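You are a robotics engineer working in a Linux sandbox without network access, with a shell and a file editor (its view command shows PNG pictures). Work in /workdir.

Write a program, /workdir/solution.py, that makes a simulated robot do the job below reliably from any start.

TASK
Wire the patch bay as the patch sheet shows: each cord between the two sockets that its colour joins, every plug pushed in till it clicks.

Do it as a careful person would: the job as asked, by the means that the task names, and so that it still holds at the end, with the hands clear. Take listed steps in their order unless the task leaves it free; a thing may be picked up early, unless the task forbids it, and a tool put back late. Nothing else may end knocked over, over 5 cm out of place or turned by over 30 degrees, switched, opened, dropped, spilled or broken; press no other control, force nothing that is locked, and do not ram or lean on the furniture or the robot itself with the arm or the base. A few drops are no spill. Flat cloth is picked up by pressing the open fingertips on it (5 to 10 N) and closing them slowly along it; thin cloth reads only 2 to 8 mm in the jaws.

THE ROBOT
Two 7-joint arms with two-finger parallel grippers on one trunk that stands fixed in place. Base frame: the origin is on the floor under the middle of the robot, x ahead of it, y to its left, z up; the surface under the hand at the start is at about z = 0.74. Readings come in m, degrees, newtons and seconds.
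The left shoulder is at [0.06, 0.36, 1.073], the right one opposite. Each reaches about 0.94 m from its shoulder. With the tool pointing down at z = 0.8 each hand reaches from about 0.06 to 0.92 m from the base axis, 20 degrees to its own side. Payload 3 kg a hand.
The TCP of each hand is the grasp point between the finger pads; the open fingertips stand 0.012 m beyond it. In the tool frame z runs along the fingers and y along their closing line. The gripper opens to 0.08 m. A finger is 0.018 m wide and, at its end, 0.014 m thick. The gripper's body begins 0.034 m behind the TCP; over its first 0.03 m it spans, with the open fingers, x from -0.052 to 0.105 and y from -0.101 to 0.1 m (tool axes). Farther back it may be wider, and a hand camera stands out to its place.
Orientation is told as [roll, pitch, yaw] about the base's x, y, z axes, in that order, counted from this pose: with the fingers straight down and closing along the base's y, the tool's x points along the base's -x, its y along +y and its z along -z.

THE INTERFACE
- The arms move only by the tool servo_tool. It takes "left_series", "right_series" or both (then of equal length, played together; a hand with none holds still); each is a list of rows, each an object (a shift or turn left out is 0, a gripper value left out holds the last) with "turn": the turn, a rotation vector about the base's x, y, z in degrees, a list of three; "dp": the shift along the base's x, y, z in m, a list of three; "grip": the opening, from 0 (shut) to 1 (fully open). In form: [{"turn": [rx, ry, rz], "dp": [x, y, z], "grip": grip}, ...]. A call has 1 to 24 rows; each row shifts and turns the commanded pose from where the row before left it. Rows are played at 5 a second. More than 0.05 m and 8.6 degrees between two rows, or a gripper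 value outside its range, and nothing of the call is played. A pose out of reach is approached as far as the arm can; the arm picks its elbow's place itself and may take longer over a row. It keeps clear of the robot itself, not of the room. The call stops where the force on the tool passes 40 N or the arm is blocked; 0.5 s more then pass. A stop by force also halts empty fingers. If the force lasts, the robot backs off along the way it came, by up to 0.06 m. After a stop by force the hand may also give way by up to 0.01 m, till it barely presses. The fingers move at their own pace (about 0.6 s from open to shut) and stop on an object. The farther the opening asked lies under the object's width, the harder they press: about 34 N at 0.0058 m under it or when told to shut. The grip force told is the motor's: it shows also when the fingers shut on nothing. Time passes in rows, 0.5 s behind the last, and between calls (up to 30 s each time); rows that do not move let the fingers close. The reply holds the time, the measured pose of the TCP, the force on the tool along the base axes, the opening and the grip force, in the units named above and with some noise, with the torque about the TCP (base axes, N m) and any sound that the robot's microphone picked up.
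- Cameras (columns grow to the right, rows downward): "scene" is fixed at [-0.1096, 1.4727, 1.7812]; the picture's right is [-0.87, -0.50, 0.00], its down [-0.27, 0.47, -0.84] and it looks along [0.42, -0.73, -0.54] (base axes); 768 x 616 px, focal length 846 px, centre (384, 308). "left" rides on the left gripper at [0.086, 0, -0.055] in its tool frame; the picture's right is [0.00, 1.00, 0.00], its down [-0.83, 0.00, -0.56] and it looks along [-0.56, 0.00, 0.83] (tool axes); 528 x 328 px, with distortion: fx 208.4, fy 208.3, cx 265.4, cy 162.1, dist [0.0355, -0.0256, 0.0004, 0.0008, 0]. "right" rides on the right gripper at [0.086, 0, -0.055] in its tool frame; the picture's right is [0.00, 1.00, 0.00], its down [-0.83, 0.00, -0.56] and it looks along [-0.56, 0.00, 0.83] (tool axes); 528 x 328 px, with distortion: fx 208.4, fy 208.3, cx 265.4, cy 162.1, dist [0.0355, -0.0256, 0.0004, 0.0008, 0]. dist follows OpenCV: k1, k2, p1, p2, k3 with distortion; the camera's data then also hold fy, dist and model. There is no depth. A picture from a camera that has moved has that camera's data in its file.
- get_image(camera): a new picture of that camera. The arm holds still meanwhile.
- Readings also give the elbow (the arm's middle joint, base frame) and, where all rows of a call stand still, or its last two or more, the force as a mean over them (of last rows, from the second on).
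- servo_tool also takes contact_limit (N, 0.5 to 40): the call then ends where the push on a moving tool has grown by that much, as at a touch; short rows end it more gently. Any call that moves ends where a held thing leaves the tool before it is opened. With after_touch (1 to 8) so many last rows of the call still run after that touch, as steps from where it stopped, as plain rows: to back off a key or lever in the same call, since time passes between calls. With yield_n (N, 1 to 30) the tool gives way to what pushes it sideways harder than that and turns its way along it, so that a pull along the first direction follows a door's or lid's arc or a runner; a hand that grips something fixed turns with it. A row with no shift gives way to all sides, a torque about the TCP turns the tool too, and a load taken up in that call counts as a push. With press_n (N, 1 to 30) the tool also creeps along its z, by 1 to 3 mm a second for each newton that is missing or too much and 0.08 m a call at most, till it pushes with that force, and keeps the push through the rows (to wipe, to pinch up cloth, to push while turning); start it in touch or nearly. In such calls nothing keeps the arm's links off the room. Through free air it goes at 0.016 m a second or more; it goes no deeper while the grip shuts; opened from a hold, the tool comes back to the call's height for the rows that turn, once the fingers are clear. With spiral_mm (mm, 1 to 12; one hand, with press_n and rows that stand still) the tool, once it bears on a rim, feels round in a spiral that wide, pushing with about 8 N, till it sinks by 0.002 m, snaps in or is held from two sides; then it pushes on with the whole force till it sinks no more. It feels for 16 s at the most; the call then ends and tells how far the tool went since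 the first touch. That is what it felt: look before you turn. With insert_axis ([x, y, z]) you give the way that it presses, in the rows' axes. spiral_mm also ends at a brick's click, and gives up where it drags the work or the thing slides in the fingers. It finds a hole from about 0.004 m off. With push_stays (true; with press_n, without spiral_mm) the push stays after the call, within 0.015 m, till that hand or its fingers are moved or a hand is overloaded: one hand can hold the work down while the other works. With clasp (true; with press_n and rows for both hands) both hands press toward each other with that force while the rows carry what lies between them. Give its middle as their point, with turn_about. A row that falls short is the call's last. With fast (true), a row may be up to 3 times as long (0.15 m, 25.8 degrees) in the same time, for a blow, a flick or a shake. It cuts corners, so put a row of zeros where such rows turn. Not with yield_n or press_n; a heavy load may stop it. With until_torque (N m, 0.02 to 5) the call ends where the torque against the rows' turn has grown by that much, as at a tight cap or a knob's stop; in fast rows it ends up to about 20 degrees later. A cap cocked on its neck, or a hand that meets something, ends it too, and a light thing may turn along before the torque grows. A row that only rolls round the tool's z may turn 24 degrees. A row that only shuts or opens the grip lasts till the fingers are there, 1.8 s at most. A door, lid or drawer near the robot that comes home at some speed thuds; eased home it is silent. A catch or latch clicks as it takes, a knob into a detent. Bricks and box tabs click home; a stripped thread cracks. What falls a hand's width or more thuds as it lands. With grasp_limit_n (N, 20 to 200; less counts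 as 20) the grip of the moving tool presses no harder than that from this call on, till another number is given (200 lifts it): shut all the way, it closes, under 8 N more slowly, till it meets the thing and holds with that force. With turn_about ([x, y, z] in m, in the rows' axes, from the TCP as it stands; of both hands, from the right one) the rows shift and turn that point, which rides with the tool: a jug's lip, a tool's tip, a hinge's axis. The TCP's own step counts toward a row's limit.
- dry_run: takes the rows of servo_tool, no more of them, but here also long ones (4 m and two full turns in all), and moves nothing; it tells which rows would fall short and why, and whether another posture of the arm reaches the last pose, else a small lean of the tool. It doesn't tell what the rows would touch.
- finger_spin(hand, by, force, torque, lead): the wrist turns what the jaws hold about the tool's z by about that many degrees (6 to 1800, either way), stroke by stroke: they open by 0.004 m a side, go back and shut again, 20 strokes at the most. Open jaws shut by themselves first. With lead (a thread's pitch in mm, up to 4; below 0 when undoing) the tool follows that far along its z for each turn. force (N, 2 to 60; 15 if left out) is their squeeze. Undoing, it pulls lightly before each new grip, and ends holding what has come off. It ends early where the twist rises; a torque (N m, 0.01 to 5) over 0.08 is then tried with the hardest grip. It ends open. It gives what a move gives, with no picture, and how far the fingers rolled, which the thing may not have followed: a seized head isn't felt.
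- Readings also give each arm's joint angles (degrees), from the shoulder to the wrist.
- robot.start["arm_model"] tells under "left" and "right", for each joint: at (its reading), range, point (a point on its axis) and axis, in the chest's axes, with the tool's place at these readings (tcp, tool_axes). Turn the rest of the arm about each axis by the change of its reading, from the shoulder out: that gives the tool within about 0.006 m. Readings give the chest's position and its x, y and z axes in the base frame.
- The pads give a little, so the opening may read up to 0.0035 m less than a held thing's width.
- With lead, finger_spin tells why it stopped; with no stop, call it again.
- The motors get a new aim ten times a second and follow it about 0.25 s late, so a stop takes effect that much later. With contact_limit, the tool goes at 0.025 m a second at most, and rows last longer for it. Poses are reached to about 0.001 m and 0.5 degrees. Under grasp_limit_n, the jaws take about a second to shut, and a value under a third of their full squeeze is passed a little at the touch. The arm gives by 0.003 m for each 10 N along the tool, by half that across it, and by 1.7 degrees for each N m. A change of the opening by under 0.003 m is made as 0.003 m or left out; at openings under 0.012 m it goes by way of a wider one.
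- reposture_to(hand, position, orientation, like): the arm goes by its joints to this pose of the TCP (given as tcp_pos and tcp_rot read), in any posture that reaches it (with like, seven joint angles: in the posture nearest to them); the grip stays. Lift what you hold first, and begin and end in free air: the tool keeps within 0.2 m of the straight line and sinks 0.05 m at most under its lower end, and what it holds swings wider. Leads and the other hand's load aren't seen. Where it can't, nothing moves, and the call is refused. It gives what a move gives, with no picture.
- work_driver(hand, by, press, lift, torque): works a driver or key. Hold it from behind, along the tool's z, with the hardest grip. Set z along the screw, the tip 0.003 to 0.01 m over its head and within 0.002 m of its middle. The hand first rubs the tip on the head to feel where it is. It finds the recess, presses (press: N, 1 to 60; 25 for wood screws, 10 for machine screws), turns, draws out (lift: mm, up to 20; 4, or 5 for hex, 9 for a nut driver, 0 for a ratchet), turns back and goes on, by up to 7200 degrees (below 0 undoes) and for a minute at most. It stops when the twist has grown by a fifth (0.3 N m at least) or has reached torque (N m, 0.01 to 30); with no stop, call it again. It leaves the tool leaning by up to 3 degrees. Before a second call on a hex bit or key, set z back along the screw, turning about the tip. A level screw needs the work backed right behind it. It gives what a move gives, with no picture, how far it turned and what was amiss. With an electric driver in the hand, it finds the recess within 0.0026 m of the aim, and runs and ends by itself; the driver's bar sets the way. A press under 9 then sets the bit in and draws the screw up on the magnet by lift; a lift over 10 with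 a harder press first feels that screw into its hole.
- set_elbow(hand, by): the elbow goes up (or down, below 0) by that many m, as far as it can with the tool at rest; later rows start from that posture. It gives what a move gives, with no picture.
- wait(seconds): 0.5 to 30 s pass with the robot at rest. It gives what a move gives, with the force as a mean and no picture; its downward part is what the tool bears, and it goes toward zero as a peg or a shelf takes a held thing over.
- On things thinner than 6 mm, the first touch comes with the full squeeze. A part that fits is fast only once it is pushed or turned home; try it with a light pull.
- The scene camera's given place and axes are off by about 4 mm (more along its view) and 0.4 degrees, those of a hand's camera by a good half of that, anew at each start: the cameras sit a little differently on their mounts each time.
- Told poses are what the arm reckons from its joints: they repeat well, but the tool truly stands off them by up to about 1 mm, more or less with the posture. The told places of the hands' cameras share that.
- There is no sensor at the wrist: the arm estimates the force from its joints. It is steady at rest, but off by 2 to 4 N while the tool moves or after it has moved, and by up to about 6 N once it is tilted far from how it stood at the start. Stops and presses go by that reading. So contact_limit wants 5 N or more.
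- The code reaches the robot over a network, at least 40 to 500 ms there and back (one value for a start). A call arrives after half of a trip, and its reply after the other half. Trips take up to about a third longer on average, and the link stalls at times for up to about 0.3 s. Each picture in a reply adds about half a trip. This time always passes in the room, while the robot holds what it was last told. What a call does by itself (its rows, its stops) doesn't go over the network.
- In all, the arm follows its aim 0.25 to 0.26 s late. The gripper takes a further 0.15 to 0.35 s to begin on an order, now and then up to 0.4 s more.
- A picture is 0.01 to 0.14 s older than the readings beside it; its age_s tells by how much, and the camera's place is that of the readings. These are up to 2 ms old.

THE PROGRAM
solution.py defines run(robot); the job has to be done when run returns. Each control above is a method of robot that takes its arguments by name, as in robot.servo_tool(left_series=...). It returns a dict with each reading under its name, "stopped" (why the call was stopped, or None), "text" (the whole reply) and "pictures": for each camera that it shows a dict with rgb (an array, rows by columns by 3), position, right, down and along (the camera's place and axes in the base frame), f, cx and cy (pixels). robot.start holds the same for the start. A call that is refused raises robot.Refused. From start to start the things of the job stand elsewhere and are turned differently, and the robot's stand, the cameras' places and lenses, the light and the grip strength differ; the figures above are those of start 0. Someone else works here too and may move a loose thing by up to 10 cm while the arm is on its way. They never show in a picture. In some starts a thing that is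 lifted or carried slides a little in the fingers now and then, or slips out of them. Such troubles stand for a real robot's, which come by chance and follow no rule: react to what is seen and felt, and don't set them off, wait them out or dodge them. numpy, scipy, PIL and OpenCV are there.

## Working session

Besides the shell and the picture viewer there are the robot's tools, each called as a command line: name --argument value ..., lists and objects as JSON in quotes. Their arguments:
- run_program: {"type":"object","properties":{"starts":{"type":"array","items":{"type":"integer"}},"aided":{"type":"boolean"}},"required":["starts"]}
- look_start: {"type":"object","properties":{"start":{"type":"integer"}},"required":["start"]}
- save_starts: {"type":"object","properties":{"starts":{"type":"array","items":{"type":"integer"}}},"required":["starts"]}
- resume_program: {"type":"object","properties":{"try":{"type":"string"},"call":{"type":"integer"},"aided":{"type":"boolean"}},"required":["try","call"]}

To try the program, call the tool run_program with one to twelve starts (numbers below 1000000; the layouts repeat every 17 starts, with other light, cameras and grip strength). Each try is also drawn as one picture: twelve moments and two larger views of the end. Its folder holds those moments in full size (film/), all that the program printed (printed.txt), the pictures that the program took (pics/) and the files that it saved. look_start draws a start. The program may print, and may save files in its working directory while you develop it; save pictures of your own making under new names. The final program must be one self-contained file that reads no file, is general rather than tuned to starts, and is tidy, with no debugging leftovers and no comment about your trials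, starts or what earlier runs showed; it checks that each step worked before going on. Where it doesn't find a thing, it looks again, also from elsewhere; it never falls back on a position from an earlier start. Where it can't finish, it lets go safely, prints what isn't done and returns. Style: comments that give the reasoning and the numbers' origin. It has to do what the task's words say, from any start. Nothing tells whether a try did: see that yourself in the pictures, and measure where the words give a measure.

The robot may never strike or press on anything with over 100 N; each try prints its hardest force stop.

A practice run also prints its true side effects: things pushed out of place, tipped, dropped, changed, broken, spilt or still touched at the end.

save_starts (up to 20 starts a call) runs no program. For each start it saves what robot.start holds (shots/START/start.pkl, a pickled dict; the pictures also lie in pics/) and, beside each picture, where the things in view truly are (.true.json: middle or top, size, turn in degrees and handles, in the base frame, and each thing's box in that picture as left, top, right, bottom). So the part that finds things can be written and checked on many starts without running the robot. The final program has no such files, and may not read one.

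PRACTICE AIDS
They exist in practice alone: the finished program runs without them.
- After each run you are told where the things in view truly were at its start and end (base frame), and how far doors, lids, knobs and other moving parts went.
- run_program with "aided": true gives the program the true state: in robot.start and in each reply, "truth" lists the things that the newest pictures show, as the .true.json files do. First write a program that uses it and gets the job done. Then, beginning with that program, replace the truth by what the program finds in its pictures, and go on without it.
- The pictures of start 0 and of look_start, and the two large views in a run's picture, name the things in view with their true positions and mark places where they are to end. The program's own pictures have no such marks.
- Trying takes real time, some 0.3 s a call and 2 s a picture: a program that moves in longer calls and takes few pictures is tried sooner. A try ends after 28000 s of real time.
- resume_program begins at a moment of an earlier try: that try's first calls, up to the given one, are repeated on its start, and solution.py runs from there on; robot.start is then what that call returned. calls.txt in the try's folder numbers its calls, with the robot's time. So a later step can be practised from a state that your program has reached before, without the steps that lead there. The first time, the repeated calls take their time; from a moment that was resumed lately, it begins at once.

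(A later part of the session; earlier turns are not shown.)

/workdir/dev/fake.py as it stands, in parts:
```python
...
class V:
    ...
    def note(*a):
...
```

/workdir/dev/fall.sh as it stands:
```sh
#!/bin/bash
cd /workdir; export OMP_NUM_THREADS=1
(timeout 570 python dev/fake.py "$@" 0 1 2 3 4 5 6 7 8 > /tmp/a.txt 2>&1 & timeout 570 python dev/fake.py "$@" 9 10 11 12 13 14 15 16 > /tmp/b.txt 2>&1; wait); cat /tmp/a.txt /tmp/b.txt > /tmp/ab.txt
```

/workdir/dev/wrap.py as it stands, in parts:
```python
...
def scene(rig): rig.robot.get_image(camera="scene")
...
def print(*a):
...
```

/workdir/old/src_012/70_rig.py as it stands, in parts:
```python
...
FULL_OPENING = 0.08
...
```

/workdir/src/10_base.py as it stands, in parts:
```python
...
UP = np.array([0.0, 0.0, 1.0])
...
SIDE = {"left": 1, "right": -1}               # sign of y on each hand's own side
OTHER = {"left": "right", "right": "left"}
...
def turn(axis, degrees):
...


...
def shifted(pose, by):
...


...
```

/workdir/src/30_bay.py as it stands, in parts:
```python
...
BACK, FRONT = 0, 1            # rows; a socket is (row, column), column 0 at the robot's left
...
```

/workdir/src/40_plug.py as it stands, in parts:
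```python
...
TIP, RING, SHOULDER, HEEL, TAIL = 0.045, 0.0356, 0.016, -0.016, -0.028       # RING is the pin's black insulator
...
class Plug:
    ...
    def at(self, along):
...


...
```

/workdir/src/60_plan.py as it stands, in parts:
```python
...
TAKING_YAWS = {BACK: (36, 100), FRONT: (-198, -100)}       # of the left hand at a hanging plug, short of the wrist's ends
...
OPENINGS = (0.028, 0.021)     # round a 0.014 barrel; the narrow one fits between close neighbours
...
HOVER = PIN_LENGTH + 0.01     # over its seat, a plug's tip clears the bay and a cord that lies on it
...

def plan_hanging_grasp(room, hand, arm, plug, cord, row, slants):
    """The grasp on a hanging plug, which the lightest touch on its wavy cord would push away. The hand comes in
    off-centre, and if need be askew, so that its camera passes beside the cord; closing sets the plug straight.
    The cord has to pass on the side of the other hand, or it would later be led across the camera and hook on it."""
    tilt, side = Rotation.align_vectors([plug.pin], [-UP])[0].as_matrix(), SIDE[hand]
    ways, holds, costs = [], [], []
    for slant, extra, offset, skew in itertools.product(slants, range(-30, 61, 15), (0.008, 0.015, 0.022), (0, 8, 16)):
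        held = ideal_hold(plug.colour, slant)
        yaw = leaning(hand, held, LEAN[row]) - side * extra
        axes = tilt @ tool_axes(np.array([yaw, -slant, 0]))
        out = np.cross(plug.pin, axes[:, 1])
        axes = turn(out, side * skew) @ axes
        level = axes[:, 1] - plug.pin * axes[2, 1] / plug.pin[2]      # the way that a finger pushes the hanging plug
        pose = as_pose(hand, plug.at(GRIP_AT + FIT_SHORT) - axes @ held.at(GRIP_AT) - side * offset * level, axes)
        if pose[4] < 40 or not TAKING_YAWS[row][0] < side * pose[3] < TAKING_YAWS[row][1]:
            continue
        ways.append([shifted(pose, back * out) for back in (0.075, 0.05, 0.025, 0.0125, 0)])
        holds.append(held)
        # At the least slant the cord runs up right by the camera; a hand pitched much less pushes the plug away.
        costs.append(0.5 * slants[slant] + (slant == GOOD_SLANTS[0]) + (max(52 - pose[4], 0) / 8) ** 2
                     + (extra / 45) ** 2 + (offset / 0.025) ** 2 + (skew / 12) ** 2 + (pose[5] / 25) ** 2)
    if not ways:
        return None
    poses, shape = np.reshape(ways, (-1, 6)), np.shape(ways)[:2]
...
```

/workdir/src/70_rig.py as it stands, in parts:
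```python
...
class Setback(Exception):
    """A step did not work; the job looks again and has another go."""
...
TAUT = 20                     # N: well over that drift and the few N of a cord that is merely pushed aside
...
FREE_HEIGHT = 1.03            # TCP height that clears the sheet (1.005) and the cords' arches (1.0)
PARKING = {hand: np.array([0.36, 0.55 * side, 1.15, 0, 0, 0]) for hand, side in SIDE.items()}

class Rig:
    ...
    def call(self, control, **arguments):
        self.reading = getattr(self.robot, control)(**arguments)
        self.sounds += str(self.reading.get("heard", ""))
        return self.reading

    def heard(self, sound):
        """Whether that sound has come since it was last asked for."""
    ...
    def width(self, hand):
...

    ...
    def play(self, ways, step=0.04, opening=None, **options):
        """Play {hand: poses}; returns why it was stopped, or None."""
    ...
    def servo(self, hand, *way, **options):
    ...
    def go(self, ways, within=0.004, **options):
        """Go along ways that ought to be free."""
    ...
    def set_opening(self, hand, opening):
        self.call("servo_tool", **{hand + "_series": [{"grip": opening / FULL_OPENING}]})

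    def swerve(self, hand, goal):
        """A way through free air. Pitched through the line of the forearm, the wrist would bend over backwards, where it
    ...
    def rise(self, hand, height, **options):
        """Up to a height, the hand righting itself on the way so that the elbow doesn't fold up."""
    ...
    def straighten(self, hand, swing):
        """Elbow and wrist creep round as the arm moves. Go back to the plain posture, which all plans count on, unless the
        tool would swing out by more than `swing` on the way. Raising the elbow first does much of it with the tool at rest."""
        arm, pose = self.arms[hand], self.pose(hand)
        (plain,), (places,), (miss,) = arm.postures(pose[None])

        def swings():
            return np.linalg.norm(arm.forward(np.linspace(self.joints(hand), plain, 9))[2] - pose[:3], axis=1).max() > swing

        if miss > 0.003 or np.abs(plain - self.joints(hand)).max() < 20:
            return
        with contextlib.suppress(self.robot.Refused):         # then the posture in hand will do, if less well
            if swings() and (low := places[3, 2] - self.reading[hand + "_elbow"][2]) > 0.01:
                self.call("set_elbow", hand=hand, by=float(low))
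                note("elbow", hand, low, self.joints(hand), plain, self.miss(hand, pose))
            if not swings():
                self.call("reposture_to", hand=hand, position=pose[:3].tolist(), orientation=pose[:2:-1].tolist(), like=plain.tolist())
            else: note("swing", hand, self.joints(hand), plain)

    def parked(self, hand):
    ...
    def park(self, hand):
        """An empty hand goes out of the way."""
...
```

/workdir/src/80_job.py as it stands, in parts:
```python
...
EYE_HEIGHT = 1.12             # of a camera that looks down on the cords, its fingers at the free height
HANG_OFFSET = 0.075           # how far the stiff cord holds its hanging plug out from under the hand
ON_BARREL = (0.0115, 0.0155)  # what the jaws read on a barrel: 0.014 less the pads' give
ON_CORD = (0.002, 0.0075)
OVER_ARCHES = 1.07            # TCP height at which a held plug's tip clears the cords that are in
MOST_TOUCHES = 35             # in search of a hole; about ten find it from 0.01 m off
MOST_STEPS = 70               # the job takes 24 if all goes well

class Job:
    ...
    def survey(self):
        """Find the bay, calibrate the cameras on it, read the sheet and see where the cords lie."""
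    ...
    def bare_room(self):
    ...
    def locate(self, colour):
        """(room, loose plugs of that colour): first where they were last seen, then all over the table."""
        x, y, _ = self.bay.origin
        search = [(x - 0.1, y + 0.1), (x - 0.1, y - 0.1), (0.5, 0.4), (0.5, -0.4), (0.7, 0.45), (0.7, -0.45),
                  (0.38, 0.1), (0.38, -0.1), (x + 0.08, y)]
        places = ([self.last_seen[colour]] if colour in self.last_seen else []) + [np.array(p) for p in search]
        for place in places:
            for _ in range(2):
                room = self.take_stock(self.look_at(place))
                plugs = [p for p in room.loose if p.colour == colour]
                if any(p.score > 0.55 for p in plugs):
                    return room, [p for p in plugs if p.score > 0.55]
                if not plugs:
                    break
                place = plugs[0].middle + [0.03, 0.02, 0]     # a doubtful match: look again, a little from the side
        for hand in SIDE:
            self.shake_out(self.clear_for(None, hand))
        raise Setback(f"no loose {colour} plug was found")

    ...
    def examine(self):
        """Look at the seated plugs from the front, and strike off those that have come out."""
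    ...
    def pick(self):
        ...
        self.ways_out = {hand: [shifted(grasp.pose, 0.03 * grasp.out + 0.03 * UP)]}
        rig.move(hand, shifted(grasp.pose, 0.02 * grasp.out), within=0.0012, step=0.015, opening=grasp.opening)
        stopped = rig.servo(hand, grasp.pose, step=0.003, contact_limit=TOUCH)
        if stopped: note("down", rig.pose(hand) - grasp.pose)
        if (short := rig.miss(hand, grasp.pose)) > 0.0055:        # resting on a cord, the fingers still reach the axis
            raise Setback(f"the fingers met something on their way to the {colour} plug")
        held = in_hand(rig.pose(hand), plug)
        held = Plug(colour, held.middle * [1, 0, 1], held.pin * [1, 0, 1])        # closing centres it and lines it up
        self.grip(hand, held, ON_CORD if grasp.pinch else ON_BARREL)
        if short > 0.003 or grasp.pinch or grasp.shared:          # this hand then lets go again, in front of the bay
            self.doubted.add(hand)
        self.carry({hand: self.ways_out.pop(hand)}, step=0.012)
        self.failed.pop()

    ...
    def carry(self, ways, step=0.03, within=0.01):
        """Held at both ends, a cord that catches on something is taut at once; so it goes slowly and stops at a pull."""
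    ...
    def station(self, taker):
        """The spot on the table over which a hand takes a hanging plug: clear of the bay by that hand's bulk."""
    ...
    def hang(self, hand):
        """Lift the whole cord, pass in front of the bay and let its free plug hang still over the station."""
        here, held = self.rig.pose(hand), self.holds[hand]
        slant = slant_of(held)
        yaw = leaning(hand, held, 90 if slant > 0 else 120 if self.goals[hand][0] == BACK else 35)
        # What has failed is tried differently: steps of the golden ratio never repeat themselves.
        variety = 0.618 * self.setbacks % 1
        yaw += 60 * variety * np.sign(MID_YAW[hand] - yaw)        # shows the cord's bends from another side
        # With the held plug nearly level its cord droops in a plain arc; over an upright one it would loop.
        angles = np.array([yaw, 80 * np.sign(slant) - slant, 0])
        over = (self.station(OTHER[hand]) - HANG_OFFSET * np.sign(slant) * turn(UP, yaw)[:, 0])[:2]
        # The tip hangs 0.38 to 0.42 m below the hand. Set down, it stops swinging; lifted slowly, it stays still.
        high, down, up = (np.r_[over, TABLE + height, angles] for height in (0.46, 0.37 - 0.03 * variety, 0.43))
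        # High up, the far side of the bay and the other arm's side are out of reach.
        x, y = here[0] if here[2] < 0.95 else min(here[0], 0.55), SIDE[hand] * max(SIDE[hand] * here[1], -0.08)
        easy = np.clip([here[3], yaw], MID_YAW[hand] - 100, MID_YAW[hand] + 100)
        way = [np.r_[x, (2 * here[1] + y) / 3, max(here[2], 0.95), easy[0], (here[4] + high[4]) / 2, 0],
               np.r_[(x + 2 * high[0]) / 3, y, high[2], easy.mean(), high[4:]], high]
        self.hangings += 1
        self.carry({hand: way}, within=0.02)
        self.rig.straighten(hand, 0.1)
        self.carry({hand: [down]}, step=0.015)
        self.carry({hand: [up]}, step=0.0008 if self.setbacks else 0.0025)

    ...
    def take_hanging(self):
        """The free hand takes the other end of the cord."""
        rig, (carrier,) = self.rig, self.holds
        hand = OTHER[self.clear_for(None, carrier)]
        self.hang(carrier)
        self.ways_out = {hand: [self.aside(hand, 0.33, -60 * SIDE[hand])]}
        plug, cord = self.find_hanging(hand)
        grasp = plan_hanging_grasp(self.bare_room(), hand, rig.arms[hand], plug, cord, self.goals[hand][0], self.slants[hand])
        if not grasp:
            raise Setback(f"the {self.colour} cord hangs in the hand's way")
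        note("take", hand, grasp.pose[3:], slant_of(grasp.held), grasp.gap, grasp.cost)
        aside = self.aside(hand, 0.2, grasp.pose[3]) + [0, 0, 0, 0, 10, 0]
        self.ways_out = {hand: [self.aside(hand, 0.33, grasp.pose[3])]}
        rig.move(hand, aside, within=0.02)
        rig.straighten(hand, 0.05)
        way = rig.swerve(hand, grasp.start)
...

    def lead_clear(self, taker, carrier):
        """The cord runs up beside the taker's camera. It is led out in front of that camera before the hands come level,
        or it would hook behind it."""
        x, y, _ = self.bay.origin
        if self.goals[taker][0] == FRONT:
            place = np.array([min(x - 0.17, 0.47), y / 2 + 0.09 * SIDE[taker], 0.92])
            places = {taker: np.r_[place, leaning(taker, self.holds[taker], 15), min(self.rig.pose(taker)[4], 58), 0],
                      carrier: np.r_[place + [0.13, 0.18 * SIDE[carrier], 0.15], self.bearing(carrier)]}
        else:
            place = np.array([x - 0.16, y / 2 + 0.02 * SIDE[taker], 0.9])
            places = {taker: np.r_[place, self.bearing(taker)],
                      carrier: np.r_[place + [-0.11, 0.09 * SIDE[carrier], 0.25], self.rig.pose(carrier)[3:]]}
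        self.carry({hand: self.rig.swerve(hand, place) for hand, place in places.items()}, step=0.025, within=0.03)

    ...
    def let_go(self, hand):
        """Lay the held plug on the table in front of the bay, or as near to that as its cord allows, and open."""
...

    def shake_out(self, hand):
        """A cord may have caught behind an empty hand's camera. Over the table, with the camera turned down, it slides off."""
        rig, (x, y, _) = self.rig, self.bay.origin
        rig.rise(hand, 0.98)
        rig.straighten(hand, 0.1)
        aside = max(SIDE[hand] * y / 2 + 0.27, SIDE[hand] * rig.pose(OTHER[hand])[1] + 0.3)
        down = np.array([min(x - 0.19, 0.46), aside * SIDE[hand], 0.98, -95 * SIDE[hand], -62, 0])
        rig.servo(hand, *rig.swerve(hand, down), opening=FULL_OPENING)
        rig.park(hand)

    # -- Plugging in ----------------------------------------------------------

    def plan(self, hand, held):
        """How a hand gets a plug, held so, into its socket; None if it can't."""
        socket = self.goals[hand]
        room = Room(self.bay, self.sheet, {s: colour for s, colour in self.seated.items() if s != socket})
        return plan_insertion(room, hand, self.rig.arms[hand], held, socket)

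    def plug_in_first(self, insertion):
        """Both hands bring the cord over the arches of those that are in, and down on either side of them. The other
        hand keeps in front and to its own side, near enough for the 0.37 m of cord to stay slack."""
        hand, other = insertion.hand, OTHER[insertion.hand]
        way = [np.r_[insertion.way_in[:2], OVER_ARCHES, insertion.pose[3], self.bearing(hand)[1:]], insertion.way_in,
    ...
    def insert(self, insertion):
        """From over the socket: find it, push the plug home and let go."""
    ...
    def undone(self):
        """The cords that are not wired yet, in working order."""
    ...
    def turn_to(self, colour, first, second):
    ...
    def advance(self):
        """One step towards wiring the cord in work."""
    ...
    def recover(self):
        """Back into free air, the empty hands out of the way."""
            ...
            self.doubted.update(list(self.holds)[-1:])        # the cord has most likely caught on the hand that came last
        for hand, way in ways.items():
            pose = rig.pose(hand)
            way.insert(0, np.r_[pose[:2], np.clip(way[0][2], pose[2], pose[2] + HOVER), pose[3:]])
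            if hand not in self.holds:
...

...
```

```bash
cd /workdir; python - <<'EOF'
def sub(p,a,b):
    s=open(p).read(); assert s.count(a)==1,(p,a,s.count(a)); open(p,'w').write(s.replace(a,b))
J='src/80_job.py'; R='src/70_rig.py'; P='src/60_plan.py'
# grip range, refusals
sub(R,'''        self.reading = getattr(self.robot, control)(**arguments)
''','''        try:
            self.reading = getattr(self.robot, control)(**arguments)
        except self.robot.Refused as refusal:
            raise Setback(f"{control} was refused ({refusal})") from refusal
''')
sub(R,'[{"grip": opening / FULL_OPENING}]})','[{"grip": min(opening / FULL_OPENING, 1)}]})')
sub(R,"with contextlib.suppress(self.robot.Refused):         # then","with contextlib.suppress(Setback):                    # then")
sub(R,"np.array([0.36, 0.55 * side","np.array([0.42, 0.55 * side")
# hang: offset by the hold
sub(J,"HANG_OFFSET = 0.075           # how far the stiff cord holds its hanging plug out from under the hand",
      "HANG_OFFSET = 0.058           # how far the stiff cord holds its hanging plug out beyond the held plug's tail")
sub(J,'''        over = (self.station(OTHER[hand]) - HANG_OFFSET * np.sign(slant) * turn(UP, yaw)[:, 0])[:2]
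''','''        offset = HANG_OFFSET + max(-held.at(TAIL) @ held.pin, 0.009)
        over = (self.station(OTHER[hand]) - offset * np.sign(slant) * turn(UP, yaw)[:, 0])[:2]
''')
sub(J,'''if any(p.score > 0.55 for p in plugs):
                    return room, [p for p in plugs if p.score > 0.55]''','''if sure := [p for p in plugs if p.score > 0.52]:      # two plugs that touch score about 0.6
                    return room, sure''')
sub(J,"ON_CORD = (0.002, 0.0075)","ON_PINCH = (0.002, 0.0075)    # on the pin or the cord")
sub(J,"ON_CORD if grasp.pinch","ON_PINCH if grasp.pinch")
# picky takes
sub(P,"def plan_hanging_grasp(room, hand, arm, plug, cord, row, slants):","def plan_hanging_grasp(room, hand, arm, plug, cord, row, slants, leeway):")
sub(P,'''        if pose[4] < 40 or not TAKING_YAWS[row][0] < side * pose[3] < TAKING_YAWS[row][1]:
''','''        # Plumb runs through the camera at a pitch of 54 degrees, and behind it at less, unless a roll takes it aside.
        behind = row == BACK and pose[4] + 0.6 * max(side * pose[5], 0) < 58 - leeway
        if behind or pose[4] < 40 or not TAKING_YAWS[row][0] < side * pose[3] < TAKING_YAWS[row][1]:
''')
sub(J,'''        grasp = plan_hanging_grasp(self.bare_room(), hand, rig.arms[hand], plug, cord, self.goals[hand][0], self.slants[hand])
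''','''        grasp = plan_hanging_grasp(self.bare_room(), hand, rig.arms[hand], plug, cord, self.goals[hand][0], self.slants[hand],
                                   leeway=2 * self.setbacks)
''')
sub(J,'''        """The cord runs up beside the taker's camera. It is led out in front of that camera before the hands come level,
        or it would hook behind it."""
        x, y, _ = self.bay.origin
''','''        """The cord runs up beside the taker's camera. It is led further aside, and then out in front of that camera, before
        the hands come level, or it would hook behind it."""
        rig, (x, y, _) = self.rig, self.bay.origin
''')
sub(J,'''            place = np.array([x - 0.16, y / 2 + 0.02 * SIDE[taker], 0.9])
''','''            aside = 0.07 * SIDE[taker] * turn(UP, rig.pose(taker)[3])[:, 1]
            self.carry({carrier: [shifted(rig.pose(carrier), aside - 0.02 * UP)]}, step=0.025, within=0.03)
            place = np.array([x - 0.16, y / 2 + 0.02 * SIDE[taker], 0.9])
''')
sub(J,"min(self.rig.pose(taker)[4], 58)","min(rig.pose(taker)[4], 58)")
sub(J,"0.25], self.rig.pose(carrier)[3:]]}\n        self.carry({hand: self.rig.swerve","0.25], rig.pose(carrier)[3:]]}\n        self.carry({hand: rig.swerve")
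s=open(J).read()
old=s[s.index("    def shake_out(self, hand):"):s.index("    # -- Plugging in ---")]
new='''    def shake_out(self, hand):
        """A cord may have caught behind an empty hand's camera. Over the table, with the camera turned down, it slides off.
        While the other hand has that cord, this one draws away before it turns; at a pull, the other lets go."""
        rig, (x, y, _) = self.rig, self.bay.origin
        aside = max(SIDE[hand] * y / 2 + 0.27, SIDE[hand] * rig.pose(OTHER[hand])[1] + 0.3)
        down = np.array([min(x - 0.19, 0.46), aside * SIDE[hand], 0.98, -95 * SIDE[hand], -62, 0])
        care = {"contact_limit": TAUT} if self.holds else {}
        pulled = rig.rise(hand, down[2], **care)
        if care and not pulled:
            pulled = rig.servo(hand, np.r_[down[:3], rig.pose(hand)[3:]], **care)
        if not (care and pulled):
            rig.straighten(hand, 0.1)
            pulled = rig.servo(hand, *rig.swerve(hand, down), opening=FULL_OPENING, **care)
        if care and pulled:
            note("pulled", hand, rig.pose(hand))
            holder, _ = self.holds.popitem()
            rig.set_opening(holder, FULL_OPENING / 2)
            self.shake_out(hand)
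            self.shake_out(holder)
        rig.park(hand)

'''
s=s.replace(old,new)
old=s[s.index("        for hand, way in ways.items():\n            pose = rig.pose(hand)\n            way.insert"):]
new='''        idle = [hand for hand in SIDE if hand not in self.holds and not rig.parked(hand)]
        for hand in idle:
            rig.set_opening(hand, max(rig.width(hand), OPENINGS[0]))
        for hand, way in ways.items():
            pose = rig.pose(hand)
            way.insert(0, np.r_[pose[:2], np.clip(way[0][2], pose[2], pose[2] + HOVER), pose[3:]])
        if ways:
            rig.play(ways, step=0.012, contact_limit=TAUT + 10)
        for hand in idle:
            self.shake_out(hand)

    def wire(self):
        """Step by step, each cord till it is in or has used up its steps."""
        steps_left, troubled = dict.fromkeys(self.wiring, MOST_STEPS), False
        for _ in range(sum(steps_left.values())):
            try:
                if troubled:
                    self.recover()
                troubled = False
                if not self.holds:
                    scene(self.rig)
                    if "pop" in self.rig.sounds or not self.undone():
                        self.examine()
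                    if not (cords := [cord for cord in self.undone() if steps_left[cord[0]] > 0]):
                        return
                    self.turn_to(*cords[0])
                steps_left[self.colour] -= 1
                if steps_left[self.colour] < 0:
                    self.let_go(next(iter(self.holds)))
                elif all(self.slants.values()):       # else a hand has no room at its socket
                    self.advance()
            except Setback as setback:
                print(f"Trying again: {setback}.")
                self.setbacks += 1
                troubled = True

    def finish(self):
        while self.holds:
            self.let_go(next(iter(self.holds)))
        for hand in SIDE:
            self.rig.park(hand)


def run(robot):
    job = Job(robot)
    try:
        job.survey()
        job.wire()
    except Setback as setback:
        print(f"No cord is wired: {setback}.")
    with contextlib.suppress(Setback):
        job.finish()
    if job.wiring:
        left = ", ".join(colour for colour, _, _ in job.undone())
        print(f"Not wired: {left}." if left else "All cords are wired.")
'''
s=s.replace(old,new)
s=s.replace("MOST_STEPS = 70               # the job takes 24 if all goes well","MOST_STEPS = 36               # for a cord, which takes four if all goes well")
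open(J,'w').write(s)
EOF
cat dev/fake.py
```

```text
"""kinematic fake of the robot with stubbed perception: python dev/fake.py [-v] [-f rate] layouts"""
from data import *
import time, traceback
args=sys.argv[1:]; VERB='-v' in args; args=[a for a in args if a!='-v']
RATE=0; TRACE=None; GAP=float(os.environ.get('GAP',.015))
if '-t' in args: i=args.index('-t'); TRACE=int(args[i+1]),int(args[i+2]),args[i+3]; del args[i:i+4]
if '-f' in args: i=args.index('-f'); RATE=float(args[i+1]); del args[i:i+2]
G=source(); globals().update({k:v for k,v in G.items() if not k.startswith('__')})
lay,wiring=pickle.load(open('dev/lay.pkl','rb')); STOCK=pickle.load(open('dev/stock.pkl','rb'))
def where():
    return '/'.join(f.name for f in traceback.extract_stack() if f.filename=='sol' and f.name not in('run','wire','advance','call','play','servo','go','move','carry'))
class Fake:
    Refused=KeyError
    def __init__(s,n):
        s.start=pickle.load(open(f'shots/{n}/start.pkl','rb')); s.arms={h:Arm(s.start,h) for h in SIDE}
        s.q={h:np.array(s.start[h+'_joint angles'],float)[None] for h in SIDE}; s.w={h:.08 for h in SIDE}; s.t=0; s.n=0; s.flags={}; s.job=None
        s.rng=np.random.default_rng(n)
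    def tp(s,h):
        _,_,p,T=s.arms[h].forward(s.q[h]); return p[0],T[0]
    def reply(s,**k):
        r=dict(stopped=None,time=s.t); s.n+=1
        for h in SIDE:
            p,T=s.tp(h); r[h+'_tcp_pos']=p; r[h+'_tcp_rot']=Rotation.from_matrix(T@FINGERS_DOWN).as_euler('xyz',degrees=True)
            r[h+'_gripper_width']=s.w[h]; r[h+'_joint angles']=s.q[h][0].copy(); r[h+'_wrist_force']=np.zeros(3); r[h+'_elbow']=s.arms[h].forward(s.q[h])[0][0,3]
        if TRACE and TRACE[0]<=s.n<=TRACE[1]:
            print(s.n,where()[-28:].rjust(28),*[f"{as_pose(h,*s.tp(h))[:3].round(2)} {as_pose(h,*s.tp(h))[3:].round().astype(int)} {s.q[h][0].round().astype(int)}" for h in SIDE if h[0] in TRACE[2]])
        r.update(k); return r
    def flag(s,what,h,val):
        k=(s.job.colour,h[0],where(),what)
        if k not in s.flags or abs(val)>abs(s.flags[k][0]): s.flags[k]=(val,s.n,as_pose(h,*s.tp(h)),s.q[h][0].round())
    def check(s,h,miss):
        q=s.q[h][0]; pts=s.arms[h].forward(s.q[h])[0][0]
        if miss>.01: s.flag('miss',h,miss)
        if q[3]>171: s.flag('q4',h,q[3])
        if abs(q[4])>158: s.flag('q5',h,q[4])
        if q[5]<-10: s.flag('q6',h,q[5])
        if q[6]<-204 or q[6]>114: s.flag('q7',h,q[6])
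        if pts[3,2]<.95: s.flag('elbow',h,1/pts[3,2])
        if pts[4,2]<.85: s.flag('wristlow',h,1/pts[4,2])
        j=s.job
        if j.sheet is not None:
            room=s.room(); pose=as_pose(h,*s.tp(h))[None]; c=room.clearance(pose,s.w[h])[0]
            if c<0.001 and not (h in j.holds or s.w[h]<.03) or c<-.0075 or (c<0.001 and s.bare.clearance(pose,s.w[h])[0]<.001): s.flag('touch',h,c-1e-3)
        if np.linalg.norm(s.tp('left')[0]-s.tp('right')[0])<.5:
            g=arm_gap(G,s.arms,{k:s.q[k][0] for k in SIDE},s.w)
            if g[0]<GAP: s.flag('gap '+g[1],h,g[0]-1)
        if len(j.holds)==2:
            d=np.linalg.norm(s.tp('left')[0]-s.tp('right')[0])
            if d>.36 and 'take_hanging' not in where() and 'side_by_side' not in where() or d>.41: s.flag('taut',h,d)
        elif len(j.holds)==1 and h in j.holds:
            for k in j.goals.values():
                if k in j.seated:
                    d=np.linalg.norm(s.tp(h)[0]-j.bay.socket(k)-SEATED_HEIGHT*UP)
                    if d>.35: s.flag('taut',h,d)
    def room(s):
        key=tuple(s.job.seated)
        if getattr(s,'key',None)!=key: s.key=key; s._room=s.job.bare_room(); s.bare=Room(s.job.bay,s.job.sheet,{})
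        return s._room
    def servo_tool(s,press_n=None,contact_limit=None,spiral_mm=None,insert_axis=None,**series):
        assert set(series)<={'left_series','right_series'},series
        n={len(v) for v in series.values()}; assert len(n)==1; n=n.pop(); assert 1<=n<=24
        cmd={k[:-7]:list(s.tp(k[:-7])) for k in series}; extra={}
        if press_n:
            h,=cmd; s.t+=4
            if press_n>20 and s.rng.random()>2*RATE: extra['heard']='snap'; cmd[h][0]=cmd[h][0]-DETENT*UP
        if contact_limit in (28,31):
            n=7; extra['stopped']='touch'; s.t+=2
            if s.rng.random()>2*RATE: extra['heard']='snap'
            else: n=1
        elif contact_limit: s.t+=max(sum(max(np.linalg.norm(r['dp'])/.025-.2,0) for r in v) for v in series.values())
        if contact_limit==20 and 'find_hole' not in where() and s.rng.random()<RATE/3: n=n//2+1; extra['stopped']='taut'
        if contact_limit==12 and 'release' in where() and s.rng.random()<RATE: n=n//2+1; extra['stopped']='touch'
        for i in range(n):
            for h,c in cmd.items():
                row=series[h+'_series'][i]; dp=np.array(row.get('dp',[0,0,0])); t=np.array(row.get('turn',[0,0,0]))
                assert np.linalg.norm(dp)<=.05 and np.linalg.norm(t)<=8.6,row
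                if 'grip' in row:
                    assert 0<=row['grip']<=1
                    s.w[h]=row['grip']*.08 or ((.0045 if s.w[h]<.0145 else .0135) if s.rng.random()>RATE else 0.)
                c[0]=c[0]+dp; c[1]=Rotation.from_rotvec(t,degrees=True).as_matrix()@c[1]
                goal=as_pose(h,*c)[None]
                for _ in range(3 if i<n-1 else 8): s.q[h],_,miss=s.arms[h].towards(s.q[h],goal)
                s.check(h,miss[0])
                if h in s.job.holds and s.rng.random()<RATE/150 and not press_n:
                    s.w[h]=0.; s.t+=.2*i+.8; return s.reply(stopped='the held thing left the tool')
        s.t+=.2*n+.8
        return s.reply(**extra)
    def set_elbow(s,hand,by):
        A=s.arms[hand]; goal=as_pose(hand,*s.tp(hand))[None]; z0=A.forward(s.q[hand])[0][0,3,2]
        for _ in range(200):
            z=A.forward(s.q[hand]+np.r_[np.zeros((1,7)),np.eye(7)*.1])[0][:,3,2]
            if z[0]>z0+by: break
            q=s.q[hand]+unit(z[1:]-z[0])
            for _ in range(2): q=A.towards(q,goal)[0]
            s.q[hand]=q
        s.t+=3; return s.reply()
    def reposture_to(s,hand,position,orientation,like):
        s.q[hand]=np.array(like)[None]; s.t+=2.5; r=s.reply()
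        assert np.abs(Rotation.from_euler('xyz',orientation,degrees=True).as_matrix()@FINGERS_DOWN-s.tp(hand)[1]).max()<.02
        return r
class V:
    def __init__(s,h): s.hand=h
    def remount(s,m): pass
def trial(n):
    F=Fake(n); o,y,so,sy=lay[n]; bay=Bay(*o,y); sheet=Sheet(*so,sy,30); loose,cords=STOCK[n]
    def note(*a):
        if VERB: print('#%d'%F.n,*a)
        elif a[0] in('swing','stray','elbow'): F.flag(a[0],a[1],1)
    def find_plugs(views,colour):
        if 'find_hanging' in where(): return [hanging(views)]
        return [Plug(c,m,p,.8) for c,m,p in loose if c==colour]
    def hanging(views,spot=None):
        r=np.random.default_rng(F.job.hangings+len(F.job.seated)*7+n*100+F.n//50)
        return Plug(F.job.colour,F.job.station(views[0].hand)+r.normal(size=3)*[.015,.015,.008]+.07*UP,-UP+r.normal(size=3)*.15,.8)
    Rig.picture=lambda s,h:(setattr(F,'t',F.t+.5),V(h))[1]
    G.update(note=note,peek=lambda*a:0,scene=lambda*a:0,find_bay=lambda v:bay,fit_bay=lambda b,v:(bay,{h:np.zeros(6) for h in SIDE}),read_sheet=lambda v:(sheet,wiring),
      add_evidence=lambda*a:0,find_plugs=find_plugs,trace_cords=lambda*a:{c:p for c,p in cords.items() if c not in F.job.seated.values()},refine=lambda v,p,*a,**k:Plug(p.colour,p.middle,p.pin,.8),
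      find_hanging_white=hanging,follow_cord=lambda v,p:p.at(TAIL)+np.cumsum([.008*unit(-p.pin*.8**i+UP*(1-.8**i)) for i in range(25)],0),plug_shows=lambda*a:F.rng.random()<.6,find_socket=lambda*a:None,
      print=lambda*a:print('   ',F.n,F.job.colour,*a))
    init=Job.__init__
    def mine(s,r): init(s,r); F.job=s
    Job.__init__=mine; t=time.time()
    try: G['run'](F)
    finally: Job.__init__=init
    print(f'== {n}: calls {F.n} sim {F.t:.0f} cpu {time.time()-t:.0f}')
    for k,v in F.flags.items(): print('     ',*k,'%.3f'%v[0],v[1],v[2][:3].round(2),v[2][3:].round().astype(int),v[3].astype(int))
for n in map(int,args): trial(n)
```

```bash
cd /workdir; cp /tmp/ab.txt /tmp/ab_old.txt 2>/dev/null; time GAP=0.005 bash dev/fall.sh; cut -c1-175 /tmp/ab.txt | grep -v "All cords" | head -120
```

```text
== 0: calls 300 sim 1078 cpu 16
    97 blue Trying again: the blue cord hangs in the hand's way.
    114 blue Trying again: the blue cord hangs in the hand's way.
== 1: calls 352 sim 1271 cpu 21
      blue l take_hanging gap lplate -0.997 79 [0.45 0.04 0.83] [-149   58    0] [ 40  26  16 131 -84  66 -26]
      blue l take_hanging/grip/set_opening gap lplate -0.997 80 [0.45 0.04 0.83] [-149   58    0] [ 40  26  16 131 -84  66 -26]
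      blue r take_hanging/find_hanging gap rplate -1.010 112 [ 0.5  -0.07  0.96] [103 -25   0] [  43    3  -14  134   39   42 -103]
== 2: calls 298 sim 1068 cpu 16
== 3: calls 319 sim 1155 cpu 17
      red r take_hanging miss 0.013 241 [ 0.44 -0.17  0.86] [184  17   2] [  24    4   -4  156  -54    7 -112]
== 4: calls 291 sim 1051 cpu 16
== 5: calls 297 sim 1062 cpu 15
== 6: calls 297 sim 1062 cpu 15
== 7: calls 310 sim 1132 cpu 17
      orange l take_hanging/straighten elbow 1.000 275 [0.44 0.22 0.87] [-142   10    0] [ 136    4 -115  158  -17   19 -105]
== 8: calls 315 sim 1147 cpu 16
== 9: calls 313 sim 1132 cpu 18
      orange l take_hanging miss 0.011 278 [0.43 0.12 0.86] [-196   17   -2] [  31    5   -5  155  -51    6 -120]
    186 yellow Trying again: the yellow cord hangs in the hand's way.
== 10: calls 332 sim 1202 cpu 19
== 11: calls 292 sim 1052 cpu 17
      blue l take_hanging gap arms -1.001 81 [ 0.39 -0.06  0.84] [-135   47   15] [ 47  26  17 126 -74  60 -21]
      yellow r pick q7 -209.000 156 [ 0.4  -0.43  0.77] [190 -24   0] [  37   25  -40  148   18   38 -209]
      yellow r pick/grip/set_opening q7 -209.000 157 [ 0.4  -0.43  0.76] [190 -24   0] [  34   27  -36  147   18   36 -209]
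== 12: calls 300 sim 1074 cpu 16
      green l pick q7 -206.691 21 [0.45 0.37 0.76] [-205  -24    0] [  32   28  -27  140    7   38 -207]
      green l pick/grip/set_opening q7 -206.691 22 [0.45 0.37 0.76] [-205  -24    0] [  32   28  -27  140    7   38 -207]
== 13: calls 315 sim 1153 cpu 17
      blue l take_hanging gap arms -0.995 102 [0.45 0.05 0.82] [-154   79   -5] [ 45  36  16 128 -91  88 -18]
      blue l take_hanging/grip/set_opening gap arms -0.995 103 [0.45 0.05 0.82] [-154   79   -5] [ 45  36  16 128 -91  88 -18]
      white l take_hanging/hang q7 -206.824 136 [0.42 0.58 1.2 ] [-178  -14    0] [ -31  -16    2  115   -6   93 -207]
== 14: calls 336 sim 1219 cpu 18
      green l let_go/shake_out q4 173.559 45 [0.42 0.24 0.98] [-43 -29   0] [ 39 -33 -30 174  -3  11 -30]
== 15: calls 330 sim 1206 cpu 18
== 16: calls 314 sim 1135 cpu 17
      white l pick/travel q7 -209.000 131 [0.52 0.4  1.03] [-216  -24   -2] [  11    0  -10  124  -15   76 -209]
      white l pick/travel miss 0.020 131 [0.52 0.4  1.03] [-216  -24   -2] [  11    0  -10  124  -15   76 -209]
      white l pick q7 -207.582 135 [0.52 0.4  0.82] [-220  -24    0] [   9   22  -10  130  -16   48 -208]
      white l pick/grip/set_opening q7 -206.153 134 [0.52 0.4  0.76] [-220  -24    0] [   9   31   -9  128  -16   41 -206]
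      white l take_hanging/hang q7 -204.640 136 [0.52 0.4  0.84] [-213  -23    0] [   9   19  -10  130  -12   51 -205]
real	2m29.400s
user	4m46.035s
sys	0m0.474s
```

```bash
cd /workdir; export OMP_NUM_THREADS=1; (python dev/ptest.py 023_start52 023_start53 023_start55 023_start56 023_start57 023_start59 023_start63 023_start65 023_start66 > /tmp/p1.txt 2>&1 & python dev/ptest.py 021_start41 021_start42 021_start45 021_start46 021_start48 021_start49 021_start50 021_start51 021_start54 > /tmp/p2.txt 2>&1; wait); cat /tmp/p1.txt /tmp/p2.txt | sed 's/np.float64//g'; GAP=0.005 python dev/fake.py -v 1 | grep -E "pick|take|gap" | cut -c1-200
```

```text
023_start65 32 pick green (0.863, 0.822) [0.5364 0.2285 0.7470] left [-143.1 -24.0 0.0000] -66 0.028 9.88 False True
       [(0.86), (0.82)] [0.536 0.229 0.747] left sl -66 op 0.028 pinch None shared 1 cost 11.9 ang [-143  -24    0]
021_start41 31 pick green (0.855, 0.681) [0.5477 0.3891 0.7470] left [-0.9333 0.0000 -0.0001] 90 0.028 16.7 False
       [(0.85), (0.68)] [0.548 0.389 0.747] left sl 90 op 0.014 pinch 0.031 shared 0 cost 10.4 ang [-1  0  0]
021_start41 123 pick blue (0.715, 0.687) [0.5547 -0.1890 0.7470] right [174.4 -32.0 0.0001] -58 0.028 4.95 False
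       [(0.72), (0.69)] [ 0.555 -0.189  0.747] right sl -58 op 0.028 pinch None shared 0 cost 2.8 ang [174 -32   0]
021_start41 186 pick white (0.828, 0.813) [0.4674 0.5273 0.7470] left [-174.6 -24.0 0.0001] -66 0.028 2.94 False
       [(0.83), (0.81)] [0.467 0.527 0.747] left sl -66 op 0.028 pinch None shared 0 cost 0.8 ang [-175  -24    0]
021_start41 253 pick yellow (0.769, 0.759) [0.4103 -0.2190 0.7470] right [175.6 -24.0 0.0001] -66 0.028 2.64 False
       [(0.77), (0.76)] [ 0.41  -0.219  0.747] right sl -66 op 0.028 pinch None shared 0 cost 0.5 ang [176 -24   0]
021_start41 406 pick orange (0.655, 0.628) [0.6003 -0.2393 0.7470] right [3.4 0.0000 -0.0001] 90 0.014 12.2 True
       [(0.65), (0.63)] [ 0.6   -0.239  0.747] right sl 90 op 0.014 pinch -0.039 shared 0 cost 10.8 ang [3 0 0]
021_start41 535 pick orange (0.827, 0.751) [0.3564 0.1503 0.7502] right [142.3 -16.4 0.0001] -66 0.028 2.98 False
       [(0.83), (0.75)] [0.356 0.15  0.75 ] right sl -66 op 0.028 pinch None shared 0 cost 0.2 ang [142 -16   0]
021_start42 31 pick green (0.808, 0.695) [0.5572 0.1483 0.7470] right [7.8 -20.0 -0.0001] 110 0.028 9.49 False
       [(0.81), (0.69)] [0.561 0.107 0.747] right sl 110 op 0.028 pinch None shared 0 cost 6.1 ang [  7 -20   0]
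021_start42 127 pick blue (0.768, 0.749) [0.4739 -0.2324 0.7470] left [-143.3 -16.0 0.0000] -74 0.028 4.89 False
       [(0.77), (0.75)] [ 0.474 -0.232  0.747] left sl -74 op 0.028 pinch None shared 0 cost 2.8 ang [-143  -16    0]
021_start42 221 pick white (0.881, 0.868) [0.5465 0.3053 0.7470] left [-160.8 -16.0 0.0000] -74 0.028 3.7 False
       [(0.88), (0.87)] [0.546 0.305 0.747] left sl -66 op 0.028 pinch None shared 0 cost 0.8 ang [-161  -24    0]
021_start42 291 pick yellow (0.689, 0.677) [0.5238 -0.4915 0.7470] right [142.6 -24.0 0.0001] -66 0.028 3 False
       [(0.69), (0.68)] [ 0.524 -0.492  0.747] right sl -66 op 0.028 pinch None shared 0 cost 0.9 ang [143 -24   0]
021_start42 358 pick red (0.764, 0.629) [0.4451 -0.1055 0.7470] left [8.7 -16.0 -0.0000] -74 0.028 2.54 False
       [(0.76), (0.63)] [ 0.445 -0.105  0.747] left sl -74 op 0.028 pinch None shared 0 cost 0.4 ang [  9 -16   0]
021_start42 422 pick orange (0.703, 0.658) [0.4767 -0.3819 0.7470] right [181.9 -24.0 0.0001] -66 0.028 2.23 False
       [(0.7), (0.66)] [ 0.477 -0.382  0.747] right sl -66 op 0.028 pinch None shared 0 cost 0.1 ang [182 -24   0]
021_start45 33 pick green (0.841, 0.802) [0.5835 0.2370 0.7470] left [-175.2 -32.0 0.0001] -58 0.028 6.67 False
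       [(0.84), (0.8)] [0.583 0.237 0.747] left sl -58 op 0.028 pinch None shared 0 cost 3.2 ang [-175  -32    0]
021_start45 91 pick blue (0.742, 0.706) [0.4388 -0.3160 0.7470] right [150.1 -32.0 0.0001] -58 0.028 4.08 False
       [(0.74), (0.71)] [ 0.439 -0.316  0.747] right sl -58 op 0.028 pinch None shared 0 cost 2.7 ang [150 -32   0]
021_start45 151 pick white (0.876, 0.865) [0.5310 0.3964 0.7470] left [-165.9 -24.0 0.0000] -66 0.028 3.25 False
       [(0.88), (0.87)] [0.531 0.396 0.747] left sl -66 op 0.028 pinch None shared 0 cost 0.5 ang [-166  -24    0]
021_start45 221 pick yellow (0.767, 0.762) [0.3917 -0.4271 0.7470] right [189.7 -16.0 0.0000] -74 0.028 3.43 False
       [(0.77), (0.76)] [ 0.392 -0.427  0.747] right sl -74 op 0.028 pinch None shared 0 cost 1.3 ang [190 -16   0]
021_start45 319 pick red (0.851, 0.832) [0.4868 0.2525 0.7470] left [-164.2 -24.0 0.0000] -66 0.028 2.98 False
       [(0.85), (0.83)] [0.487 0.253 0.747] left sl -66 op 0.028 pinch None shared 0 cost 0.2 ang [-164  -24    0]
021_start45 376 pick orange (0.653, 0.639) [0.5100 -0.3605 0.7470] right [182.7 -24.0 0.0001] -66 0.028 2.84 False
       [(0.65), (0.64)] [ 0.51  -0.36   0.747] right sl -66 op 0.028 pinch None shared 0 cost 0.7 ang [183 -24   0]
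021_start46 31 pick green (0.866, 0.864) [0.4438 0.3749 0.7470] left [-205.7 -24.0 0.0001] -66 0.028 3.48 False
       [(0.87), (0.86)] [0.444 0.375 0.747] left sl -66 op 0.028 pinch None shared 0 cost 1.4 ang [-206  -24    0]
021_start46 94 pick blue (0.837, 0.812) [0.4490 -0.0741 0.7470] left [-203.8 -16.0 0.0001] -74 0.028 5.24 False
       [(0.84), (0.81)] [ 0.449 -0.074  0.747] left sl -74 op 0.028 pinch None shared 0 cost 1.0 ang [-204  -16    0]
021_start46 160 pick white (0.889, 0.843) [0.6272 0.5665 0.7470] left [-152.5 -16.0 0.0000] -74 0.028 3.46 False
       [(0.89), (0.84)] [0.627 0.567 0.747] left sl -66 op 0.028 pinch None shared 0 cost 0.6 ang [-153  -24    0]
021_start46 234 pick yellow (0.723, 0.718) [0.5470 -0.3565 0.7470] right [182.4 -16.0 0.0001] -74 0.028 2.66 False
       [(0.72), (0.72)] [ 0.549 -0.398  0.747] right sl -66 op 0.028 pinch None shared 0 cost 0.5 ang [182 -24   0]
021_start46 343 pick red (0.8, 0.782) [0.5552 0.4321 0.7470] left [-186.2 -24.0 0.0001] -66 0.028 1.55 False
       [(0.8), (0.78)] [0.555 0.432 0.747] left sl -66 op 0.028 pinch None shared 0 cost 0.2 ang [-186  -24    0]
021_start46 403 pick orange (0.685, 0.66) [0.5903 -0.2793 0.7470] right [176.5 -24.0 0.0001] -66 0.028 3.28 False
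       [(0.69), (0.66)] [ 0.593 -0.237  0.747] right sl -66 op 0.028 pinch None shared 0 cost 0.2 ang [175 -24   0]
021_start48 32 pick green (0.872, 0.83) [0.5388 0.2276 0.7470] left [-143.3 -24.0 0.0000] -66 0.028 7.11 False
       [(0.87), (0.83)] [0.539 0.228 0.747] left sl -66 op 0.028 pinch None shared 1 cost 11.0 ang [-143  -24    0]
021_start48 96 pick blue (0.839, 0.831) [0.4763 -0.1990 0.7470] right [10.8 0.0000 -0.0000] 90 0.028 9.51 False
       [(0.84), (0.83)] [ 0.476 -0.199  0.747] right sl 90 op 0.028 pinch None shared 0 cost 6.0 ang [11  0  0]
021_start48 216 pick white (0.897, 0.892) [0.3976 0.3939 0.7470] left [-156.3 -24.0 0.0000] -66 0.028 4.44 False
       [(0.9), (0.89)] [0.414 0.355 0.747] left sl -66 op 0.028 pinch None shared 0 cost 1.2 ang [-157  -24    0]
021_start48 276 pick yellow (0.802, 0.8) [0.4012 -0.3994 0.7470] right [152.3 -24.0 0.0001] -66 0.028 2.81 False
       [(0.8), (0.8)] [ 0.381 -0.436  0.747] right sl -66 op 0.028 pinch None shared 0 cost 0.7 ang [152 -24   0]
021_start49 32 pick green (0.86, 0.855) [0.5191 0.3092 0.7470] left [-28.7 20.0 -0.0001] 70 0.028 6.72 False
       [(0.86), (0.86)] [0.519 0.309 0.747] left sl 90 op 0.028 pinch None shared 0 cost 6.0 ang [-29   0   0]
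021_start49 110 pick blue (0.852, 0.84) [0.4322 -0.1264 0.7470] right [20.8 20.0 -0.0000] 70 0.028 7.7 False
       [(0.85), (0.84)] [ 0.417 -0.088  0.747] right sl 70 op 0.028 pinch None shared 0 cost 6.0 ang [17 20  0]
021_start49 332 pick white (0.881, 0.855) [0.3999 0.5089 0.7470] left [-164.0 -24.0 0.0000] -66 0.028 3.33 False
       [(0.88), (0.86)] [0.412 0.468 0.747] left sl -66 op 0.028 pinch None shared 0 cost 1.1 ang [-163  -24    0]
021_start49 414 pick yellow (0.773, 0.759) [0.4892 -0.4066 0.7470] right [200.0 -24.0 0.0000] -66 0.028 2.49 False
       [(0.77), (0.76)] [ 0.489 -0.407  0.747] right sl -66 op 0.028 pinch None shared 0 cost 1.1 ang [200 -24   0]
021_start49 478 pick red (0.833, 0.801) [0.5486 0.4276 0.7470] left [-186.9 -24.0 0.0001] -66 0.028 1.57 False
       [(0.83), (0.8)] [0.544 0.386 0.747] left sl -66 op 0.028 pinch None shared 0 cost 0.2 ang [-187  -24    0]
021_start49 537 pick orange (0.758, 0.715) [0.6266 -0.2994 0.7470] right [180.3 -24.0 0.0001] -66 0.028 2.28 False
       [(0.76), (0.72)] [ 0.627 -0.299  0.747] right sl -66 op 0.028 pinch None shared 0 cost 0.2 ang [180 -24   0]
021_start50 31 pick green (0.859, 0.839) [0.4591 0.2220 0.7470] right [172.1 -16.0 0.0001] -74 0.028 3.28 False
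       [(0.86), (0.84)] [0.459 0.222 0.747] right sl -74 op 0.028 pinch None shared 0 cost 1.9 ang [172 -16   0]
021_start50 130 pick blue (0.815, 0.794) [0.4961 -0.1223 0.7470] right [15.7 20.0 -0.0000] 70 0.028 8.1 False
       [(0.81), (0.79)] [ 0.496 -0.122  0.747] right sl 70 op 0.028 pinch None shared 0 cost 6.0 ang [16 20  0]
021_start50 243 pick white (0.867, 0.857) [0.5154 0.4046 0.7470] left [-219.0 -24.0 0.0001] -66 0.028 4.54 False
       [(0.87), (0.86)] [0.515 0.405 0.747] left sl -66 op 0.028 pinch None shared 0 cost 2.4 ang [-219  -24    0]
021_start50 315 pick yellow (0.734, 0.724) [0.5842 -0.4730 0.7470] right [191.6 -24.0 0.0000] -66 0.028 3.96 False
       [(0.73), (0.72)] [ 0.576 -0.432  0.747] right sl -66 op 0.028 pinch None shared 0 cost 0.7 ang [192 -24   0]
021_start50 384 pick red (0.79, 0.759) [0.5291 0.3101 0.7470] left [-175.3 -24.0 0.0001] -66 0.021 3.38 False
       [(0.79), (0.76)] [0.529 0.31  0.747] left sl -66 op 0.021 pinch None shared 0 cost 1.7 ang [-175  -24    0]
021_start50 445 pick orange (0.774, 0.762) [0.4495 -0.3128 0.7470] right [205.8 -24.0 0.0000] -66 0.028 2.28 False
       [(0.77), (0.76)] [ 0.45  -0.313  0.747] right sl -66 op 0.028 pinch None shared 0 cost 0.2 ang [206 -24   0]
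021_start51 30 pick green (0.871, 0.857) [0.4466 0.2287 0.7470] right [146.9 -16.0 0.0001] -74 0.028 3.45 False
       [(0.87), (0.86)] [0.447 0.229 0.747] right sl -74 op 0.028 pinch None shared 0 cost 1.3 ang [147 -16   0]
021_start51 133 pick blue (0.847, 0.829) [0.4842 -0.0978 0.7470] right [22.7 20.0 -0.0000] 70 0.028 8.1 False
       [(0.85), (0.83)] [ 0.484 -0.098  0.747] right sl 70 op 0.028 pinch None shared 0 cost 6.0 ang [23 20  0]
021_start51 228 pick white (0.813, 0.81) [0.6953 0.5305 0.7470] left [-180.9 -24.0 0.0001] -66 0.028 2.76 False
       [(0.81), (0.81)] [0.695 0.53  0.747] left sl -66 op 0.028 pinch None shared 0 cost 0.7 ang [-181  -24    0]
021_start51 294 pick yellow (0.788, 0.785) [0.4928 -0.3427 0.7470] right [150.1 -24.0 0.0001] -66 0.028 3.32 False
       [(0.79), (0.78)] [ 0.493 -0.343  0.747] right sl -66 op 0.028 pinch None shared 0 cost 0.5 ang [150 -24   0]
021_start51 357 pick red (0.838, 0.823) [0.5217 0.4097 0.7470] left [-164.6 -24.0 0.0000] -66 0.028 4.33 False
       [(0.84), (0.82)] [0.522 0.41  0.747] left sl -66 op 0.028 pinch None shared 0 cost 0.1 ang [-165  -24    0]
021_start51 458 pick orange (0.808, 0.802) [0.4943 -0.2666 0.7470] right [194.0 -24.0 0.0000] -66 0.028 2.98 False
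       [(0.81), (0.8)] [ 0.494 -0.267  0.747] right sl -66 op 0.028 pinch None shared 0 cost 0.2 ang [194 -24   0]
021_start54 29 pick green (0.877, 0.872) [0.5883 0.1356 0.7470] left [-24.5 -20.0 -0.0001] 110 0.028 8.11 False
       [(0.88), (0.87)] [0.606 0.174 0.747] left sl 110 op 0.028 pinch None shared 0 cost 6.0 ang [-24 -20   0]
021_start54 135 pick blue (0.84, 0.834) [0.5122 -0.2604 0.7470] left [-152.9 -16.0 0.0000] -74 0.028 4.03 False
       [(0.84), (0.83)] [ 0.512 -0.26   0.747] left sl -74 op 0.028 pinch None shared 0 cost 1.9 ang [-153  -16    0]
021_start54 211 pick white (0.902, 0.892) [0.5381 0.4059 0.7470] left [-179.0 -24.0 0.0001] -66 0.028 1.82 False
       [(0.9), (0.89)] [0.539 0.364 0.747] left sl -66 op 0.028 pinch None shared 0 cost 0.4 ang [-179  -24    0]
021_start54 278 pick yellow (0.786, 0.778) [0.5540 -0.3630 0.7470] right [160.6 -16.0 0.0001] -74 0.028 2.79 False
       [(0.79), (0.78)] [ 0.541 -0.403  0.747] right sl -66 op 0.028 pinch None shared 0 cost 0.7 ang [160 -24   0]
021_start54 351 pick red (0.844, 0.843) [0.5846 0.2397 0.7470] left [-163.4 -24.0 0.0000] -66 0.028 2.95 False
       [(0.84), (0.84)] [0.573 0.28  0.747] left sl -66 op 0.028 pinch None shared 0 cost 0.1 ang [-163  -24    0]
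021_start54 414 pick orange (0.736, 0.721) [0.6581 -0.3801 0.7470] right [167.5 -24.0 0.0001] -66 0.028 2.94 False
       [(0.74), (0.72)] [ 0.658 -0.38   0.747] right sl -66 op 0.028 pinch None shared 0 cost 0.1 ang [167 -24   0]
#18 pick green [0.8, 0.8] [0.4718 0.3176 0.747 ] left [-164.7496  -24.0001    0.    ] -66 0.028 1.040538373538392 None False
#31 take right [171.1426  81.1774   6.277 ] -74.0 0.030429898 1.9289285717124258
#64 pick blue [0.8, 0.8] [ 0.4999 -0.0293  0.747 ] right [25.1967 20.0001 -0.    ] 70 0.028 6.005206208937392 None False
#76 take left [-148.8063   58.4429    0.1073] -74.0 0.019670501 3.353701663800639
#131 take right [-79.0287  67.7385  -4.3801] -66.0 0.0151063325 3.8123919567806355
#165 pick white [0.8, 0.8] [0.6291 0.5419 0.747 ] left [-180.4463  -24.        0.0001] -66 0.028 0.9910633425914617 None False
#180 take right [-94.0326  74.0412  -4.2801] -66.0 0.016478546 2.89337401591754
#214 pick yellow [0.8, 0.8] [ 0.5556 -0.2679  0.747 ] right [197.7042 -16.       0.    ] -74 0.028 1.0811252722637787 None False
#227 take left [82.9269 70.0684  8.5398] -66.0 0.01753202 2.7645032204090523
#259 pick red [0.8, 0.8] [0.6616 0.4558 0.747 ] left [-193.3376  -16.        0.0001] -74 0.028 0.32708879399396906 None False
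#274 take right [144.1433  62.5801  -5.4236] -74.0 0.018368013 2.8804402554852535
#303 pick orange [0.8, 0.8] [ 0.5192 -0.1836  0.747 ] right [145.2364 -16.       0.0001] -74 0.028 0.26252240413453887 None False
#318 take left [-162.2125   75.019     2.9677] -74.0 0.025280738 3.0394586587840013
      blue l take_hanging gap lplate -0.997 79 [0.45 0.04 0.83] [-149   58    0] [ 40  26  16 131 -84  66 -26]
      blue l take_hanging/grip/set_opening gap lplate -0.997 80 [0.45 0.04 0.83] [-149   58    0] [ 40  26  16 131 -84  66 -26]
      blue r take_hanging/find_hanging gap rplate -1.010 112 [ 0.5  -0.07  0.96] [103 -25   0] [  43    3  -14  134   39   42 -103]
```

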